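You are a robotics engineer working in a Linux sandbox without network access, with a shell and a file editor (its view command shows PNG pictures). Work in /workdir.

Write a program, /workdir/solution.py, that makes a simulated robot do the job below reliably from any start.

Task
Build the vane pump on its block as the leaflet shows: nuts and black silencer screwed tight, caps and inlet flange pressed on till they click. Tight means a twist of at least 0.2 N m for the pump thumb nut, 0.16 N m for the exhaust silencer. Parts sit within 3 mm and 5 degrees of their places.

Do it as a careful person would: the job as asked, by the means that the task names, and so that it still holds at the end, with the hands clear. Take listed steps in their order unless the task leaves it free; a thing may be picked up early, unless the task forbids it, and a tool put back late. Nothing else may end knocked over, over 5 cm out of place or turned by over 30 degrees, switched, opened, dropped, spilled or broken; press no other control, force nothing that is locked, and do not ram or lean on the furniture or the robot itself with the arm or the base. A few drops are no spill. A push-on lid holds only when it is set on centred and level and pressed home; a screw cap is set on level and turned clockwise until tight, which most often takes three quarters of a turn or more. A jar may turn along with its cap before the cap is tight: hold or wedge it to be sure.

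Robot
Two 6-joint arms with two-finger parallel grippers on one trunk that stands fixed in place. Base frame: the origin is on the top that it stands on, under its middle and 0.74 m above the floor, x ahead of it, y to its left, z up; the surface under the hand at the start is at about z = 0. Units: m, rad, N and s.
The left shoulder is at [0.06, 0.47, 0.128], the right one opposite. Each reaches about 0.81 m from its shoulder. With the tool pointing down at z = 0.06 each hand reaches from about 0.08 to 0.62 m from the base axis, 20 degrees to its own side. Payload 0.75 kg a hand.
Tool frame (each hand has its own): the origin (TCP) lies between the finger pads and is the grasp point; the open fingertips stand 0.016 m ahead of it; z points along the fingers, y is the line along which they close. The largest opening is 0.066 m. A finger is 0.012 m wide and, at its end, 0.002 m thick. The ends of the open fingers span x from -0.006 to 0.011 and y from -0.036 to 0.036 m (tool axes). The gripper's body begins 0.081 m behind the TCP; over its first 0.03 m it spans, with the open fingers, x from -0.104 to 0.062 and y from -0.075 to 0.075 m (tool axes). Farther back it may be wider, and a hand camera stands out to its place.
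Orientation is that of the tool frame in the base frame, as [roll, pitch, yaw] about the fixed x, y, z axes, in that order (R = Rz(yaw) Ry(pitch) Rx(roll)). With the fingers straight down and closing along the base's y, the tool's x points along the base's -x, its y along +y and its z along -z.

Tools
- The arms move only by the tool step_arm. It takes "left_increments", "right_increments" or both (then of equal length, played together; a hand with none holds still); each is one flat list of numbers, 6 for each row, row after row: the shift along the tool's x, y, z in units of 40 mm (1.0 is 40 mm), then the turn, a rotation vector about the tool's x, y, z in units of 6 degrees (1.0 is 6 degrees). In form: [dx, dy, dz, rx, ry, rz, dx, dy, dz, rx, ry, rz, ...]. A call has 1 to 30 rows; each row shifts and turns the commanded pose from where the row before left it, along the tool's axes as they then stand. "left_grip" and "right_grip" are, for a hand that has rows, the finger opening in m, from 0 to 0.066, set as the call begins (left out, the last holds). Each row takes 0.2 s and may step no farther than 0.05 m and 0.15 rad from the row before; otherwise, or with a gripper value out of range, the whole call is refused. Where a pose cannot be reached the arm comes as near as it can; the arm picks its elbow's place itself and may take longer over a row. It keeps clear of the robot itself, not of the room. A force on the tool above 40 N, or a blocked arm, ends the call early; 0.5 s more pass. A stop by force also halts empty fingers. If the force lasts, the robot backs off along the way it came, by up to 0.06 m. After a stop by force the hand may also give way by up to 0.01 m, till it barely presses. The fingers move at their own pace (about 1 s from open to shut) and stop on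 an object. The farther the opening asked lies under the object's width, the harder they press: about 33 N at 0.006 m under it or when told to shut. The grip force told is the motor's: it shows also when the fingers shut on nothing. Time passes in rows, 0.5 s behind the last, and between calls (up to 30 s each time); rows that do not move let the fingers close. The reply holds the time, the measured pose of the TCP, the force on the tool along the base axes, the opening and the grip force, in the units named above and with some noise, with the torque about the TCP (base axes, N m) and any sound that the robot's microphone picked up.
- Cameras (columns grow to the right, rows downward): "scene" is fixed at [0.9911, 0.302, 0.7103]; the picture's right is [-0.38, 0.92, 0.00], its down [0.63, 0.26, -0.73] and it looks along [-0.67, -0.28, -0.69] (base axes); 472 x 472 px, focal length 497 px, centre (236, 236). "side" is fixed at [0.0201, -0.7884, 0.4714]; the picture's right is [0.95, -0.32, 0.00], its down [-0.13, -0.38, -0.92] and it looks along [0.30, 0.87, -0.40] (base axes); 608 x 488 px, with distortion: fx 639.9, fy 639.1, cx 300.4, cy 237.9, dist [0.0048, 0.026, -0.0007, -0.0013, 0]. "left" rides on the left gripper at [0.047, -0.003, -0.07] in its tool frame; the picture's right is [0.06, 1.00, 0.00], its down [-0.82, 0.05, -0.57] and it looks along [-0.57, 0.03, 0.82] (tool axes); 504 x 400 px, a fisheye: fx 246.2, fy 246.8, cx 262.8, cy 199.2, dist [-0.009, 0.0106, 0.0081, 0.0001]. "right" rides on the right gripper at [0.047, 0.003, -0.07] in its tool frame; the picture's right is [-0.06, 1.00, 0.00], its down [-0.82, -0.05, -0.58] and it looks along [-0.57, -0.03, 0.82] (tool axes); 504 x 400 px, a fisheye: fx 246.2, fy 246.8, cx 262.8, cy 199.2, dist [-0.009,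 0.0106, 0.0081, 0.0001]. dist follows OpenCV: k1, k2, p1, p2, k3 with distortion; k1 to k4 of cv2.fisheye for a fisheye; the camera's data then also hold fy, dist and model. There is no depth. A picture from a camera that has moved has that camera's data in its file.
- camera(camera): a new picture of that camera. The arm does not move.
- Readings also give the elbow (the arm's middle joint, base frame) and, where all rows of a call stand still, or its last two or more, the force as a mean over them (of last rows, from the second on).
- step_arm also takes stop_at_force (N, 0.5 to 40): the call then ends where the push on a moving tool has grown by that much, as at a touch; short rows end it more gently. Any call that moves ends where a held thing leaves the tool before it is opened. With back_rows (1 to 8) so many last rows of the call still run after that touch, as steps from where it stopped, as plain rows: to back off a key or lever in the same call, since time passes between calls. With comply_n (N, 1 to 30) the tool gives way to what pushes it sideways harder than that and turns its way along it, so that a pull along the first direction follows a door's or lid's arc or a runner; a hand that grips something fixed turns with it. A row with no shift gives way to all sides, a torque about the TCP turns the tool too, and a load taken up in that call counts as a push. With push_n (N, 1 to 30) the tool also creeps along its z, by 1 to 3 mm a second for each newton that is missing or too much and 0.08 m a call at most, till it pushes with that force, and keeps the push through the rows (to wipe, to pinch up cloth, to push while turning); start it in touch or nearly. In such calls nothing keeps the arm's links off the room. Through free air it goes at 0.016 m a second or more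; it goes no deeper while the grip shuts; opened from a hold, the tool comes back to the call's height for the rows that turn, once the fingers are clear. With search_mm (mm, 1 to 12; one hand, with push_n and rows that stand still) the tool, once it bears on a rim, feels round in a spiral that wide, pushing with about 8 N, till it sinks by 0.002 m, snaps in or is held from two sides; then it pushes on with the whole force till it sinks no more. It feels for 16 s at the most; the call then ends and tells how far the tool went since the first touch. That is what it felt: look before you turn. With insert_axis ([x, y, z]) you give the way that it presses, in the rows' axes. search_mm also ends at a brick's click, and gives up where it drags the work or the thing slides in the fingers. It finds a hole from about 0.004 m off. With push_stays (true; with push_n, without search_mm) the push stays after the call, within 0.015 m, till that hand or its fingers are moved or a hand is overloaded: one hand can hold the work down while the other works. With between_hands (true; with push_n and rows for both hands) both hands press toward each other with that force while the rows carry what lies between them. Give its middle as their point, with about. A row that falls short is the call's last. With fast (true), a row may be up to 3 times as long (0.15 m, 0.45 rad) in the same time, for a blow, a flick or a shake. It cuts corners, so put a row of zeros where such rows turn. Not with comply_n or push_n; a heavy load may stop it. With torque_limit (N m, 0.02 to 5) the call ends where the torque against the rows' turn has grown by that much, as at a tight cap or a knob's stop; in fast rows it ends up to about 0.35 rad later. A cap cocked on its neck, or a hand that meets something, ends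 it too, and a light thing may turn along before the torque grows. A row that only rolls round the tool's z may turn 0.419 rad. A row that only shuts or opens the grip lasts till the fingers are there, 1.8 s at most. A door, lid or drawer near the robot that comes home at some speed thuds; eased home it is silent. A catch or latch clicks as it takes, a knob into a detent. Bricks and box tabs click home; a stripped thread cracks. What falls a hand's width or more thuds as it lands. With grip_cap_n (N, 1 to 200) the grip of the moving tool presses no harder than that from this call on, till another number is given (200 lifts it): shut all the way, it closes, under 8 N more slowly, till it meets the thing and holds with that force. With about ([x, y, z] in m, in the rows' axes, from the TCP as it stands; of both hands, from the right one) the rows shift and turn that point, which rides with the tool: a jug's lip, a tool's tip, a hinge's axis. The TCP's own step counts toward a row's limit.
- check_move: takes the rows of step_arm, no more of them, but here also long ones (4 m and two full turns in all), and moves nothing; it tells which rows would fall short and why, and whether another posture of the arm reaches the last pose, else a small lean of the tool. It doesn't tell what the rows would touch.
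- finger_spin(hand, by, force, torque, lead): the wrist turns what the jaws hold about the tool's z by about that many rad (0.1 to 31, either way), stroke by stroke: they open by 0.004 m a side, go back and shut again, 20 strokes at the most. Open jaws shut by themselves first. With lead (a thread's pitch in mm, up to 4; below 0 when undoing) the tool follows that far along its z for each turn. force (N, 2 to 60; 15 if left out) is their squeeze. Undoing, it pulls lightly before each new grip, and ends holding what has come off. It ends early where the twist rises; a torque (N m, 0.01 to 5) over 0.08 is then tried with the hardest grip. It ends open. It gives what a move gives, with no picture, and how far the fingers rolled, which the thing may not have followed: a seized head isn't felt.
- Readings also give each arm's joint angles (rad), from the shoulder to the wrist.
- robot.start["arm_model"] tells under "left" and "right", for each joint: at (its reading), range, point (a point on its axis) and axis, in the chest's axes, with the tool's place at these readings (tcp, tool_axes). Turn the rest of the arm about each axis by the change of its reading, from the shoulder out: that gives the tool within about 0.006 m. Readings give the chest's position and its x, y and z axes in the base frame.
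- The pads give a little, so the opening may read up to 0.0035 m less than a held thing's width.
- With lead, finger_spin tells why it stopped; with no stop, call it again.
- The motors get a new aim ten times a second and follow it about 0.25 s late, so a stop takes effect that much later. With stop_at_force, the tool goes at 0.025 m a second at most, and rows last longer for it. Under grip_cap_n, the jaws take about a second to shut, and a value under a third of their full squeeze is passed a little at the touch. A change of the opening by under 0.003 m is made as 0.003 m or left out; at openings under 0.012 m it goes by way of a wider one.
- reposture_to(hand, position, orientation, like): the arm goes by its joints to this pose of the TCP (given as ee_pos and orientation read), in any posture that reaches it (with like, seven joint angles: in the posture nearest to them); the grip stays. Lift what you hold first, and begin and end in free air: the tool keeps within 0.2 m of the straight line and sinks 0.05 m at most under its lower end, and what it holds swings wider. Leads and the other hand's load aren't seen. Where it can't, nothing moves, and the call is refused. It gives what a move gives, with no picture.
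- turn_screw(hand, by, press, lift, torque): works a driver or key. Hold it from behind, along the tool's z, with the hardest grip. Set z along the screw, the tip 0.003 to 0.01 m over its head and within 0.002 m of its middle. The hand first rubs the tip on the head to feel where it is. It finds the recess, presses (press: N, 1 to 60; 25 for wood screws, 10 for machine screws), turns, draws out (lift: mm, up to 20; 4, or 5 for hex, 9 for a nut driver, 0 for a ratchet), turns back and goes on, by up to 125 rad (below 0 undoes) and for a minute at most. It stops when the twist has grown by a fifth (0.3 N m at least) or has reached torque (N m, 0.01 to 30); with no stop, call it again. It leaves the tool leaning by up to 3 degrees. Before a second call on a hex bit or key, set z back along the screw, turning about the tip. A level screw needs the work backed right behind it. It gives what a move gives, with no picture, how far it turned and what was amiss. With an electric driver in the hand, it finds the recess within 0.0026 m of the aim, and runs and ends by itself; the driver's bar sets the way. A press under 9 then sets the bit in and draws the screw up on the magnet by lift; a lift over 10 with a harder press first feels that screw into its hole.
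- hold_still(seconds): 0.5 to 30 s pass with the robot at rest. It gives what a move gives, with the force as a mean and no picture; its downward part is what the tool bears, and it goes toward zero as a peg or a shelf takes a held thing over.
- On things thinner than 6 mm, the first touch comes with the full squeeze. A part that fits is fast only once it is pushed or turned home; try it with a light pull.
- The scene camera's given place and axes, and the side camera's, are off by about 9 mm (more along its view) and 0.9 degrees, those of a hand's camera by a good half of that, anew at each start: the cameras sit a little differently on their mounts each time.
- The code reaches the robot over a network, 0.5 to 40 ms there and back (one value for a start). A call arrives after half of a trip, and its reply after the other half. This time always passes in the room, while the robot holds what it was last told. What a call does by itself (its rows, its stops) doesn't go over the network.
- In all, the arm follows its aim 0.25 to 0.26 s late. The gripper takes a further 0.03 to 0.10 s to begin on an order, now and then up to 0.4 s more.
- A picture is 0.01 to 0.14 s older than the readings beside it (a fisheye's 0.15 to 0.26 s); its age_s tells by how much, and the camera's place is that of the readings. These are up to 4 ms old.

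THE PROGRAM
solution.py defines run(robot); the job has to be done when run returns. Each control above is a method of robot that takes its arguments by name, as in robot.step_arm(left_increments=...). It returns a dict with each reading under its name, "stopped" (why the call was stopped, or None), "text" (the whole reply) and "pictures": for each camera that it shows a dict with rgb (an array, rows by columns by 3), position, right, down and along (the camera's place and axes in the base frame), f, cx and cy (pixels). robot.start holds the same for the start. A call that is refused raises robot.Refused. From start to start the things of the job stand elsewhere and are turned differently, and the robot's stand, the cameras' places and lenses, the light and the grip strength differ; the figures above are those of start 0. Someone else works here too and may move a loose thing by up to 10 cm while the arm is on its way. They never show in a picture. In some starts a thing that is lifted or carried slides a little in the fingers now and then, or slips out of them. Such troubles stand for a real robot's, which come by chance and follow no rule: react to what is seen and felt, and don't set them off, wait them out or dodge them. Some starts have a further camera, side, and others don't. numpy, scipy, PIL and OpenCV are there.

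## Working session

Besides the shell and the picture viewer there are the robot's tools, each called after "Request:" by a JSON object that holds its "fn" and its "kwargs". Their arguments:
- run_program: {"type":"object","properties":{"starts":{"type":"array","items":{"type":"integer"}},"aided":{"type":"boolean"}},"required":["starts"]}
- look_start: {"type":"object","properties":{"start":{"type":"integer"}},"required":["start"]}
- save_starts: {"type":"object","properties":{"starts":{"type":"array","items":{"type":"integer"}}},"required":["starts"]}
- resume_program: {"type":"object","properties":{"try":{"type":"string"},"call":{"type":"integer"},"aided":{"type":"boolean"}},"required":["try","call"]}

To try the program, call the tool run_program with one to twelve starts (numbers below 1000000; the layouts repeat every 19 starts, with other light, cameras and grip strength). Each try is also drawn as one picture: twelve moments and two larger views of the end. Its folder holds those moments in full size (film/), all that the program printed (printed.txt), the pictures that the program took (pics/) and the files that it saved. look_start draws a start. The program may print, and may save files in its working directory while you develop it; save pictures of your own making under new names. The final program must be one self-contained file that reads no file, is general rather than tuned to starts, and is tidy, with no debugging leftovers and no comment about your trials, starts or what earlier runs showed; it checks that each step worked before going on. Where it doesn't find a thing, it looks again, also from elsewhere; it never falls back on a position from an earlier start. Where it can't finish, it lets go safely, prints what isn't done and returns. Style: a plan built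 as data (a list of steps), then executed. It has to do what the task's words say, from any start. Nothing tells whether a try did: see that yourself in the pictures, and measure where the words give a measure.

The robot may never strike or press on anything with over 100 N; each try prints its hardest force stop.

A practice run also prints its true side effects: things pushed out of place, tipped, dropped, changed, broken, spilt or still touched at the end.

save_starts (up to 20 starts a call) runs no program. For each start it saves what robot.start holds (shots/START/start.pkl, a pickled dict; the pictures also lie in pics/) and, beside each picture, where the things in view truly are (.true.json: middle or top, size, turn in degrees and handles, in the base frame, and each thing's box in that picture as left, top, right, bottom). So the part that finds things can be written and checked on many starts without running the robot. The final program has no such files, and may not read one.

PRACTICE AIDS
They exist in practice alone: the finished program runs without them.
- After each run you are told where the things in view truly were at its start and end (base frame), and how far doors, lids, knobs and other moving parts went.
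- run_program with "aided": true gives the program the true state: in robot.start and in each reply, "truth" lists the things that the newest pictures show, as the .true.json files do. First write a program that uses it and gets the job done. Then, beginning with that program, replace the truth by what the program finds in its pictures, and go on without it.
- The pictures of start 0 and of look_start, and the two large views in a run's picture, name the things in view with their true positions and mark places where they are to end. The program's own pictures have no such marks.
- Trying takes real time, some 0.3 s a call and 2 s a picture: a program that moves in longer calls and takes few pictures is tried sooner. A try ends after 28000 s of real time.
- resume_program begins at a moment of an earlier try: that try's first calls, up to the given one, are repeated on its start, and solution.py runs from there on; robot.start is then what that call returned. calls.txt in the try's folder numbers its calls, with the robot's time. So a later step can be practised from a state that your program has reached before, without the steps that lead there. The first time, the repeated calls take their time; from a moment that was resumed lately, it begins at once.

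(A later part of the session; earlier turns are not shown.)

```bash
cd /workdir; ls; wc -l src/*; cat src/i_fit.py
```

```text
dev
pics
runs
shots
solution.py
src
start0
v
   108 src/a_geom.py
   330 src/b_vision.py
   173 src/c_parts.py
   294 src/d_arm.py
    66 src/e_find.py
   166 src/f_bench.py
   213 src/g_route.py
   233 src/h_work.py
   404 src/i_fit.py
   158 src/j_fasten.py
    51 src/k_plan.py
  2196 total


# ---------------------------------------------------------------- handling the parts

NUDGES = [(0, 0), (0, 0), *[(r * MM * np.cos(a), r * MM * np.sin(a))
                            for r, count in ((1.2, 6), (2.2, 8)) for a in np.arange(count) * 2 * np.pi * 5 / count]]
PLAY = np.array([0.9, 0.9, 0]) * MM
Doubt = namedtuple("Doubt", "aside down swing tries")
SLID = [Doubt(0.0005, 0.0005, 0.008, 1), Doubt(0.0007, 0.004, 0.02, 4)]
SHIFTED = [Doubt(0.003, 0.003, 0.008, 4)]
SWUNG = [Doubt(0.002, 0.003, 0.08, 6), Doubt(0.002, 0.003, 0.3, 10)]


def squared(part):
    """A held part's pose in the tool's frame, once the closing pads have centred it and lined it up."""
    T, flat = part.T, part.grip.endwise or part.kind.period and len(part.grip.sides) <= 2
    middle = apply(T, part.grip.middle)
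    across = np.eye(3)[np.argmax(np.abs(T[1, :3]))] * T[1, :3] if flat else T[1, :3] * [1, 1, 0]
    return pose(middle * [1, 0, 1], turn_between(T[:3, :3] @ unit(across), (0, 1, 0))) @ shift(*-middle) @ T


def encloses(part, thing, prism):
    """Whether a round part sits over this slim prism of a thing."""
    middle = apply(thing.T, (*prism.outline[:, :2].mean(0), 0))
    return not part.kind.period and np.ptp(prism.outline[:, 1]) < 0.015 and norm((middle - part.T[:3, 3])[:2]) < 0.004


class Handler(Explorer):
    """Picks parts up, keeps an eye on them in the hand and sets them down."""

    def settle(self, arm, T, within, tries=3, about=np.eye(4)):
        """Move to T while the tool's point `about` is too far off. Tells how far off it stays."""
        for left in range(tries, -1, -1):
            miss = (arm.tool() @ about - T @ about)[:3, 3]
            if norm(miss * [1, 1, 0.5]) < within or not left:
                trace('settle',tries-left,miss*1000) #DEV
                return miss
            self.move(arm, T)

    def take(self, part, leg):
        """Look at a part twice on the way down to it, grip it and lift it."""
        arm, kind, planned = leg.arm, part.kind, part.T
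        G = inv(planned) @ leg.take.tool
        clear = apply(planned, kind.solid.points)[:, 2].max() - apply(leg.take.tool, PAD[:3, 3])[2] + 0.018
        self.travel(arm, in_reach(arm, raised(backed(leg.take.tool, clear), 0.04)), leg.take.gap)
        for along in (0.004, 0.002):
            if not self.refit(self.look(arm), part, along):
                self.seek_again(part)
                raise Moved(f"the {kind.name} has been moved")
            change = twist(inv(planned) @ part.T)
            if norm(change[:3]) > 0.008 or norm(change[3:]) > 8 * DEG:
                raise Moved(f"the {kind.name} has been moved")
            if along > 0.003:
                self.move(arm, in_reach(arm, backed(part.T @ G, clear)))
        self.move(arm, backed(part.T @ G, 0.008), 0.008)
        if self.settle(arm, part.T @ G, 0.001)[2] > 0.005:
            raise Trouble(f"the fingers met something beside the {kind.name}")
        if apply(part.T, kind.solid.points)[:, 2].max() - tips(part.T @ G)[:, 2].min() < 0.0045:
            arm.follow(arm.line(raised(part.T @ G, -0.005), 0.002), relax=False)
        self.bench.loose.remove(part)
        arm.held = Thing(kind, inv(arm.tool()) @ part.T, leg.take.grip)
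        arm.grip(0)
        arm.check_grip()
        self.move(arm, in_reach(arm, raised(arm.tool(), 0.03)), 0.006)
        self.see_held(arm, self.look(arm), SHIFTED, SWUNG)

    def see_held(self, arm, view, likely=SLID, unlikely=SHIFTED + SWUNG):
        """Fit the held part anew: it may have moved between the pads. Seen edge-on, it shows too
        little to tell the unlikely ways from edges behind it."""
        arm.check_grip()
        tool, kind, grip, guess = arm.tool(), arm.held.kind, arm.held.grip, squared(arm.held)
        seen = copy.copy(view)
        seen.screens = bodies(fingers(round(grip.width / MM) + 2.6), tool)
        seen = self.bench.screened(seen, kind, tool @ guess)
        to_own = adjoint(inv(guess) @ PAD @ turn_y(np.arctan2(-tool[2, 0], -tool[2, 2])))
        fit = Fit(tool @ guess, support=-np.inf)
        for aside, down, swing, tries in likely if grip.edge_on else likely + unlikely:
            doubt = to_own @ np.diag(np.array([aside, 0.0004, down, 0.008, swing, 0.012]) ** 2) @ to_own.T
            reaches = (14, 8, 4, 2, 2) if tries > 1 else (3, 2, 2)
            further = best_fit(seen, grip.edge_on or kind.shape, tool @ guess, doubt, tries, reaches)
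            if further.support > 1.08 * fit.support + 0.7:
                fit = further
        trace('held',round(arm.gap*1000,1),round(fit.support,1),round(fit.score,2),round(fit.share,2),twist(inv(PAD)@inv(tool)@fit.T@inv(arm.held.T)@PAD)*SC,note('held',seen,[(kind.shape,fit.T)])) #DEV
        arm.held.T = inv(tool) @ fit.T if fit.score > 0.35 and fit.share > 0.15 else guess

    def see_swung(self, arm):
        """Fit a held vane that has met something. Pictures from three places are merged, so that
        it stands out against the lightest of their backgrounds."""
        start, pictures = raised(arm.tool(), 0.004), []
        for aside in (0.011, -0.011, 0):
            self.move(arm, start @ shift(y=aside))
            pictures.append(arm.picture())
        merged = np.max([picture["rgb"] for picture in pictures], 0)
        self.see_held(arm, arm.view({**pictures[-1], "rgb": merged}), SLID + SHIFTED + SWUNG, [])

    def let_go(self, arm, gap):
        """Stop pushing, open the fingers and lift them clear. Gives the part as it was left."""
        arm.relax()
        part, arm.held = Thing(arm.held.kind, arm.part()), None
        arm.grip(gap)
        self.withdraw(arm)
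        return part

    def withdraw(self, arm):
        self.move(arm, raised(arm.tool(), 0.012), 0.004)
        self.move(arm, in_reach(arm, raised(arm.tool(), 0.035)))

    def standing(self, arm, T):
        """The tool's pose that stands the held part at T, or as near above it as the fingertips allow."""
        tool = T @ inv(arm.held.T)
        return raised(tool, max(0.0015 - lowest(hand(round(arm.held.grip.openings[0] / MM)), tool), 0))

    def set_down(self, arm, T, gap):
        """Stand the held part on the table at T."""
        self.travel(arm, in_reach(arm, raised(self.standing(arm, T), 0.02)))
        self.see_held(arm, self.look(arm))
        self.move(arm, raised(self.standing(arm, T), 0.006))
        self.move(arm, raised(self.standing(arm, T), -0.003), 0.003, relax=False)
        part = self.let_go(arm, gap)
        part.T = shift(*(part.T - T)[:2, 3]) @ T
        self.bench.loose.append(part)

    def shelve(self, arm):
        """Set the held part on a free spot of the table, away from where it is now: in a way that it
        can rest, else just as it hangs in the fingers."""
        part = Thing(arm.held.kind, arm.part())
        self.rise(arm)
        turns = range(0, 360, round(part.kind.period / DEG) or 20)
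        for rests in (part.kind.rests, [part.kind.rest(DOWN @ shift(*-arm.held.T[:3, 3]) @ arm.held.T)]):
            spots = [T @ turn_z(yaw * DEG) for T in self.router.stops(part, rests) for yaw in turns
                     if norm((T - part.T)[:2, 3]) > 0.1]
            tools = [(T, self.standing(arm, T)) for T in spots if slant(T @ inv(arm.held.T)) < 65 * DEG]
            ways = sorted(((strain(arm, tool) + 8 * tool[2, 1] ** 2, T, tool) for T, tool in tools), key=itemgetter(0))
            ways = [(cost, T, self.router.grasp(arm, arm.held.grip, tool)) for cost, T, tool in ways[:40]]
            for cost, T, grasp in sorted(ways, key=lambda way: way[0] + way[2].cost):
                if cost + grasp.cost < np.inf and arm.allows(self.way(arm, grasp.tool)):
                    return self.set_down(arm, T, grasp.gap)
        raise Trouble(f"there is no room to set the {part.kind.name} down")

    def plan_leg(self, kind, target, steepest):
        """The part to move next on the way to having one of this kind at the target, and its leg."""
        for _ in range(20):
            parts = [part for part in self.bench.loose if part.kind is kind] or [self.seek(kind)]
            for part in self.bench.loose:
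                part.T = raised(part.T, max(-lowest(part.kind.solid, part.T), 0))
            part = min(parts, key=lambda part: norm(part.T[:3, 3] - target[:3, 3]))
            legs = self.router.route(part, target, steepest)
            part, leg = (part, legs[0]) if legs else self.router.unblock(part)
            if leg is None:
                self.seek_again(part)
                break
            trace('route',part.kind.name,[f"{l.arm.side} {slant(l.take.tool)/DEG:.0f}/{slant(l.give.tool)/DEG:.0f} ({l.take.cost:.1f},{l.give.cost:.1f}) {l.target[:2,3]}" for l in legs] if legs else ('LIFT',leg.arm.side,round(slant(leg.take.tool)/DEG),round(leg.take.cost,1),leg.take.grip.width,leg.take.gap)) #DEV
            self.make_way(leg.arm)
            refused = [(leg.arm, grasp.tool, np.inf) for grasp in (leg.take, leg.give)
                       if grasp and not leg.arm.allows(self.way(leg.arm, grasp.tool))]
            if not refused:
                return part, leg
            self.router.barred += refused
        raise Trouble(f"no hand can get at the {kind.name}")

    def bring(self, kind, target, steepest):
        """Get a part into the hand that will take it to the target. Gives the leg and the part's end pose."""
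        for _ in range(9):
            part, leg = self.plan_leg(kind, target, steepest)
            end = leg.give and leg.give.tool @ inv(leg.take.tool) @ part.T
            try:
                self.take(part, leg)
            except Moved:
                trace('MOVED') #DEV
                continue
            except Trouble:
                self.router.barred.append((leg.arm, leg.take.tool, 1.0))
                raise
            if leg.target is target:
                return leg, end
            if leg.give:
                self.set_down(leg.arm, end, leg.give.gap)
            else:
                self.shelve(leg.arm)
        raise Trouble(f"the {kind.name} couldn't be brought")


class Fitter(Handler):
    """Builds the parts in. Places are reckoned from the block, as the working hand's camera sees it."""

    def see_block(self, arm, view, part):
        """The block's pose as this arm finds it, in a view that shows the part before it."""
        block = self.bench.block
        seen = self.bench.screened(view, block.kind, block.T, block)
        seen.screens = seen.screens + bodies(part.kind.shape, part.T)
        fit = best_fit(seen, block.kind.shape, block.T, self.calibration.doubt(arm, arm.q), 2, (9, 5, 3, 2, 2))
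        trace('block',round(fit.score,2),round(fit.support),twist(inv(block.T@shift(0.03,0,0.1))@fit.T@shift(0.03,0,0.1))*SC,note('block',seen,[(block.kind.shape,fit.T)])) #DEV
        return fit.T if fit.score > 0.3 else block.T

    def sight(self, arm):
        view = self.look(arm)
        self.see_held(arm, view)
        return self.see_block(arm, view, Thing(arm.held.kind, arm.part()))

    def place(self, step):
        """The step's place in the block's frame."""
        host = next((thing for thing in self.bench.built if thing.kind is step.host), self.bench.block)
        return inv(self.bench.block.T) @ host.T @ step.place

    def fetch(self, step):
        """Get the step's part in hand. Gives the leg, and the part's pose at release in the block's frame."""
        leg, end = self.bring(step.kind, self.bench.block.T @ raised(self.place(step), step.drop), step.steepest)
        return leg, inv(self.bench.block.T) @ end

    def lower(self, arm, T, entry):
        """Lower the held part, in short steps near the entry's height, to a little below T or till it is held up."""
        goal = z = arm.part()[2, 3]
        while goal > T[2, 3] - 0.005 and z - goal < 0.0045:
            goal = max(goal - (0.003 if goal > entry - 0.01 else 0.008), T[2, 3] - 0.005)
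            if not arm.follow(arm.line(at_height(T, goal) @ inv(arm.held.T), 0.003), relax=False):
                break
            z = arm.part()[2, 3]
            trace('lower',round(goal*1000),(arm.part()-at_height(T,goal))[:3,3]*1000,arm.force) #DEV

    def insert(self, arm, step, place, again=False):
        """Lower the held part to its place, lifting it and shifting it a little when it catches.
        A vane is lifted above the shaft, which else hides it from the camera."""
        def over(block, z):
            return block @ at_height(place, z) @ inv(arm.held.T)

        hover = step.entry + 0.004
        for count, nudge in enumerate(NUDGES):
            if step.host or not count:
                lookout = SHAFT_TOP * MM if step.host else hover + 0.012
                self.travel(arm, in_reach(arm, over(self.bench.block.T, lookout)))
                if count or again:
                    self.see_swung(arm)
                block = self.sight(arm)
                if self.router.room(over(self.bench.block.T, place[2, 3]), arm.held.grip.width) < -0.001:
                    raise Trouble(f"the {step.kind.name} has slid too far in the fingers")
                self.move(arm, over(block, hover + 0.004), 0.008)
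                self.settle(arm, over(block, hover), 0.001, 2, arm.held.T)
            aim = self.sight(arm) @ shift(*nudge)
            self.settle(arm, over(aim, hover), 0.0008, 2, arm.held.T)
            self.lower(arm, aim @ place, step.entry)
            block = self.sight(arm)
            now = inv(block) @ arm.part()
            trace('INSERTED',twist(inv(place)@now)*SC) #DEV
            if now[2, 3] - place[2, 3] < 0.003:
                return block
            hover = hover if step.host else now[2, 3] + 0.004
            self.move(arm, over(block, hover), 0.003)
        raise Trouble(f"the {step.kind.name} won't go in")

    def block_view(self, arm, part):
        """A new view, its camera placed by what it shows of the block; and the block as the arm finds it."""
        view = self.look(arm)
        block = self.see_block(arm, view, part)
        back = self.bench.block.T @ inv(block)
        view.T, view.screens = back @ view.T, [moved(screen, back) for screen in view.screens]
        return view, block

    def locate(self, view, part, along, sunk=False):
        """Fit a part on the block anew. Of one that is sunk into others, only the top shows."""
        level = part.T[2, 3] + (part.kind.height + 0.004 if sunk else 0.004)
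        view, shape = copy.copy(view), part.kind.top if sunk else part.kind.shape
        for thing in (thing for thing in self.bench.built + [self.bench.block] if thing is not part):
            higher = [prism for prism in thing.kind.shape
                      if thing.T[2, 3] + prism.z1 > level and not encloses(part, thing, prism)]
            view.screens = view.screens + bodies(higher, thing.T)
        to_own = adjoint(shift(z=part.kind.height / 2))
        doubt = np.r_[along, along, 0.002, 8 * along, 8 * along, 0.04 if part.kind.period else 0.001]
        fit = best_fit(view, shape, part.T, to_own @ np.diag(doubt ** 2) @ to_own.T, 3, (8, 4, 2, 2))
        fit.seen,fit.shape=view,shape #DEV
        return fit

    def inspect(self, arm, step):
        """The step's part, if the camera finds it in its place or, after further looks, caught above it."""
        kind, seat, sunk = step.kind, self.bench.block.T @ self.place(step), step.host is not None
        top = apply(seat, (0, 0, kind.height))
        others = (self.viewpoints(arm, top, 0.17, [(yaw, 0) for yaw, _ in ALL_SIDES], PLUMB) if sunk
                  else self.viewpoints(arm, top, 0.17, ALL_SIDES))
        heights = np.arange(seat[2, 3], seat[2, 3] + MM if sunk else step.entry + 0.004, 0.005)
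        merits, part = np.zeros(len(heights)), None
        for T in (None, *islice(others, 2)):
            if T is not None:
                self.travel(arm, T, FULL_GAP)
            view, _ = self.block_view(arm, Thing(kind, seat))
            fits = [self.locate(view, Thing(kind, at_height(seat, z)), 0.001, sunk) for z in heights]
            merits += [fit.support * fit.score * (1.3 if fit is fits[0] else 1) for fit in fits]
            fit = fits[np.argmax(merits)]
            trace('inspect',step.kind.name,round(fit.score,2),round(fit.share,2),round(fit.support),twist(inv(seat)@fit.T)*SC,np.round([f.support*f.score for f in fits],1),tint_fits(fit.seen,step.kind,fit.T,kind.height-MM),note('sits',fit.seen,[(fit.shape,fit.T)])) #DEV
            if sunk and fit.share > 0.55 and tint_fits(view, kind, fit.T, kind.height - MM):
                fit.T = at_height(fit.T, seat[2, 3])
            elif sunk or fit.share < 0.2:
                continue
            if fit.score > 0.4:
                self.follow_rotor(view, seat)
                part = Thing(kind, fit.T)
                if fit.T[2, 3] < seat[2, 3] + 0.003:
                    break
        return part

    def follow_rotor(self, view, seat):
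        """A rotor has play on its shaft: see how the one beside this seat stands now."""
        for rotor in self.bench.built:
            if rotor.kind in (TALL_ROTOR, SHORT_ROTOR) and (np.abs(rotor.T - seat)[:3, 3] < (0.02, 0.02, 0.005)).all():
                fit = self.locate(view, rotor, 0.0005, True)
                trace('rotor',round(fit.score,2),twist(inv(self.bench.block.T)@fit.T)*SC,true_yaws()) #DEV
                if fit.score > 0.4:
                    rotor.T = at_height(fit.T, rotor.T[2, 3])

    def on_place(self, step, height=0.003):
        """The loose part that lies on the step's place, or up to this much above it."""
        seat = self.bench.block.T @ self.place(step)
        for part in self.bench.loose:
            miss = twist(inv(seat) @ part.T)
            if (part.kind is step.kind and norm(miss[:2]) < 0.003 and miss[2] < height
                    and norm([*miss[3:5], wrap(miss[5], part.kind.period) if part.kind.period else 0]) < 5 * DEG):
                return part

    def accept(self, step, height=0.003):
        """Count the step's part as built in, if it lies in its place."""
        part = self.on_place(step, height)
        if part is None:
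            raise Trouble(f"the {step.kind.name} isn't in its place")
        self.bench.loose.remove(part)
        seat = self.bench.block.T @ self.place(step)
        part.T = shift(*seat[:3, 3] + np.clip((part.T - seat)[:3, 3], -PLAY, PLAY)) @ turn_z(yaw_of(part.T))
        self.bench.build_in(part)

    def release(self, leg, step):
        """Let go of the part on its place, and see where it stays."""
        self.let_go(leg.arm, leg.give.gap)
        self.look_after(leg.arm, step)

    def look_after(self, arm, step):
        """Look for the step's part on its place, else round about; from now on it counts as loose."""
        part = self.inspect(arm, step)
        if part is None:
            self.seek(step.kind, (self.bench.block.T @ self.place(step))[:3, 3])
        else:
            self.bench.loose.append(part)

    def straighten(self, arm, block, place):
        """A vane may have turned its rotor on the shaft. Draw it back, past the middle by the play in the slot."""
        def aside():
            return (inv(block) @ arm.part())[1, 3] - SHAFT_Y * MM

        trace('aside',round(aside()*1000,2),true_yaws()) #DEV
        goal = -np.clip(0.5 * aside(), -0.0007, 0.0007)
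        T = shift(place[0, 3], SHAFT_Y * MM + goal, place[2, 3] - 0.003) @ turn_z(np.pi * round(yaw_of(place) / np.pi))
        for _ in range(4):
            if abs(aside() - goal) < 0.0005:
                break
            self.move(arm, block @ T @ inv(arm.held.T))
            trace('drawn',round(goal*1000,2),round(aside()*1000,2)) #DEV

    def wedged(self, arm, gap):
        """Let the held vane drop home, and shut the fingers again: if they find it still there, it is held anew."""
        arm.relax()
        T = arm.part()
        arm.grip(gap)
        self.move(arm, raised(arm.tool(), 0.004))
        arm.grip(0)
        arm.held.T = inv(arm.tool()) @ T
        trace('pinch',round(arm.gap*1000,1),true_yaws()) #DEV
        return arm.grips()

    def rock(self, arm, step):
        """With the shut fingertips on the slot's mouth, turn the rotor aside and back to the middle of its play.
        A vane may turn as it lands; the slot's wall so lays it straight."""
        rotor = next(thing for thing in self.bench.built if thing.kind is step.host)
        lever = np.cross((0, 0, 1), rotor.T[:3, :3] @ step.place[:3, 3])
        arm.follow(arm.line(raised(arm.tool(), -0.008), 0.002), relax=False)
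        for goal, way in ((4 * DEG, 1), (0.7 * DEG, -1)):
            tool = raised(arm.tool(), -0.001)
            for count in range(1, 11):
                self.follow_rotor(self.block_view(arm, rotor)[0], rotor.T)
                if way * (goal - wrap(yaw_of(inv(self.bench.block.T) @ rotor.T), np.pi)) < 0:
                    break
                arm.follow([arm.joints(shift(*way * count * 0.05 * lever) @ tool)], relax=False)
                trace('rock',way,count,(arm.tool()-tool)[:3,3]*1000,arm.force,true_yaws()) #DEV
        arm.relax()

    def slot(self, step):
        """Lower a vane into its slot, and again if it wedges there."""
        if not self.on_place(step):
            leg, place = self.fetch(step)
            arm = leg.arm
            for count in range(3):
                self.straighten(arm, self.insert(arm, step, place, again=count > 0), place)
                if not self.wedged(arm, leg.give.gap):
                    break
            else:
                raise Trouble(f"the {step.kind.name} wedges in its slot")
            arm.held = None
            self.withdraw(arm)
            arm.grip(leg.give.gap)
            self.look_after(arm, step)
        self.accept(step)

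    def stack(self, step):
        """Lower the part over the shaft and the studs."""
        if not self.on_place(step):
            leg, place = self.fetch(step)
            self.insert(leg.arm, step, place)
            self.release(leg, step)
        self.accept(step)
```

```bash
cd /workdir; cat dev/yaw.py; python3 dev/yaw.py 047; cat dev/z5.py dev/z6.py; cat src/k_plan.py
```

```text
import glob,re,sys,ast
w=lambda y:int((y+180)%180-90)
for f in sorted(glob.glob(f'/workdir/runs/{sys.argv[1]}*/trace.txt')):
    out=[];a=None;step=""
    for l in open(f):
        if '=====' in l: step=l
        m=re.search(r"(\[\('.*\)\])\s*$",l)
        if not m or 'vane' not in step: continue
        t=ast.literal_eval(m[1]); brown='brown' in step
        s='r%d'%[w(y) for n,y,_ in t if n==('tall ro' if brown else 'short r')][0] if any(n==('tall ro' if brown else 'short r') for n,_,_ in t) else 'r?'
        s+=''.join('%+d'%w(y) for n,y,_ in t if n==('brown v' if brown else 'black v'))
        if ' aside ' in l: a=s
        elif ' rotor ' in l and a: out.append(f'{a:>9} > {s:9}'); a=None
    print(f.split('/')[-2],'|'.join(out))
047_start254      r0+0 > r0+0     |  r-1+1+0 > r-1+1+0  |     r1+0 > r0+0     |   r0+0+0 > r0+0+0   
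047_start255      r0+0 > r0+0     |   r0+0+0 > r1+0+1   |     r1+0 > r0+4     |   r1+4+0 > r2+3+2   
047_start256      r0+0 > r1+6     |   r1+1+6 > r1+1+6   |     r0-1 > r1-1     |   r3+0+0 > r0+0+0   
047_start257      r0+0 > r0-1     |   r0+0-1 > r0+0-1   |     r3+3 > r3+5     |   r3+5+3 > r0+4+0   
047_start258     r-5-5 > r-2-2    |  r-2-2-2 > r0-2-2   |    r-1+0 > r0+0     |   r0+0+0 > r0+0+0   
047_start259      r0+0 > r0+1     |   r0+0+0 > r0+0+0   |     r0+0 > r0-1     |   r0-1+0 > r0-1+0   
047_start260     r-1+0 > r0+0     |  r-1+0+1 > r0+0+1   |    r-1+0 > r-3+0    |  r-3+0-2 > r0-1+1   
047_start261     r-1+0 > r-1+0    |   r0+0+0 > r0+0+0   |     r0+0 > r0+0     |   r0+0+0 > r0+0+0   
047_start262      r1+1 > r0+0     |   r0+1+0 > r0+1+0   |    r-1+0 > r-1+0    |   r0+0+0 > r0+0+0   
047_start263      r0+0 > r1+1     |   r0+1+0 > r1+0+1   |     r1+1 > r-1+0    |  r-1+0-1 > r-1+0-1  

def run(robot):
    robot=ROBOT[0]=Counting(robot)
    F=restore(robot,'045_start310',315); robot.n=332
    for arm in F.arms: arm.read(robot.start); arm.restart(); arm.grip(FULL_GAP)
    p=[p for p in F.bench.loose if p.kind is SHORT_STATOR][0]
    F.seek_again(p)
    try:
        for step in PLAN[6:10]:
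            checkpoint(F,robot); trace('=====',step); F.carry_out(step)
    except Trouble as t: print(t)
    F.finish()

def run(robot):
    robot=ROBOT[0]=Counting(robot)
    F=restore(robot,'047_start256',190); step=PLAN[3]
    arm=min(F.arms,key=lambda a: robot.start[a.side+'_finger_gap'])
    for a in F.arms: a.read(robot.start)
    arm.restart(); home=arm.tool()
    for k in range(6):
        F.rock(arm,step); F.move(arm,raised(arm.tool(),0.005)); F.settle(arm,home,0.001); print(true_yaws())


# ---------------------------------------------------------------- the plan (mm, degrees, N, N m)

class Step:
    """Build a part in by an action. Its foot ends at `place` in the frame of the `host`, and first meets
    something at the height `entry`. The hand lowers it to `drop` above its place, at a slant of `steepest`
    at most. A screwed part is tight at `torque`, and is turned with the grip force `squeeze`."""

    def __init__(self, action, kind, place, entry, host=None, drop=0, steepest=40, torque=None, squeeze=200):
        self.action, self.kind, self.host, self.steepest = action, kind, host, steepest
        self.place, self.entry, self.drop = shift(*np.multiply(place, MM)), entry * MM, drop * MM
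        self.torque, self.squeeze = torque, squeeze

    def __str__(self):
        return f"{self.action.__name__} the {self.kind.name}"


PLAN = [
    Step(Builder.stack, TALL_ROTOR, (PAD_X, SHAFT_Y, 34), SHAFT_TOP),
    Step(Builder.stack, TALL_STATOR, (PAD_X, 0, 34), SHAFT_TOP),
    Step(Builder.slot, BROWN_VANE, (14.6, 0, 0), 64, TALL_ROTOR, drop=11.5, steepest=20),
    Step(Builder.slot, BROWN_VANE, (-14.6, 0, 0), 64, TALL_ROTOR, drop=11.5, steepest=20),
    Step(Builder.stack, DIVIDING_PLATE, (PAD_X, 0, 64), SHAFT_TOP),
    Step(Builder.stack, SHORT_ROTOR, (PAD_X, SHAFT_Y, 74), SHAFT_TOP),
    Step(Builder.stack, SHORT_STATOR, (PAD_X, 0, 74), SHAFT_TOP),
    Step(Builder.slot, BLACK_VANE, (14.6, 0, 0), 94, SHORT_ROTOR, drop=10.5, steepest=20),
    Step(Builder.slot, BLACK_VANE, (-14.6, 0, 0), 94, SHORT_ROTOR, drop=10.5, steepest=20),
    Step(Builder.stack, END_PLATE, (PAD_X, 0, 94), SHAFT_TOP),
    Step(Builder.screw, NUT, (PAD_X, -STUD_Y, 106.3), STUD_TOP, drop=7, steepest=10, torque=0.2),
    Step(Builder.screw, NUT, (PAD_X, STUD_Y, 106.3), STUD_TOP, drop=7, steepest=10, torque=0.2),
    Step(Builder.screw, SILENCER, (PORT_X, -PORT_Y, 31.7), 37, drop=5.3, steepest=10, torque=0.16, squeeze=24),
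    Step(Builder.press, SHAFT_CAP, (PAD_X, SHAFT_Y, 109), SHAFT_TOP, drop=5, steepest=20),
    Step(Builder.press, BALLAST_CAP, (PORT_X, 0, 31.7), 42.8, drop=5, steepest=20),
    Step(Builder.press, FLANGE, (PORT_X, PORT_Y, 31.7), 42.8, drop=5, steepest=20),
]


def run(robot):
    robot=ROBOT[0]=Counting(robot) #DEV
    builder, left = Builder(robot), list(PLAN)
    try:
        builder.survey()
        while left:
            checkpoint(builder,robot); trace('=====',len(PLAN)-len(left),left[0],robot.t) #DEV
            builder.carry_out(left[0])
            del left[0]
    except (Trouble, robot.Refused) as trouble:
        print(f"Stopped: {trouble}")
    builder.finish()
    print("Not done: " + "; ".join(map(str, left)) if left else "The pump is built.")
```

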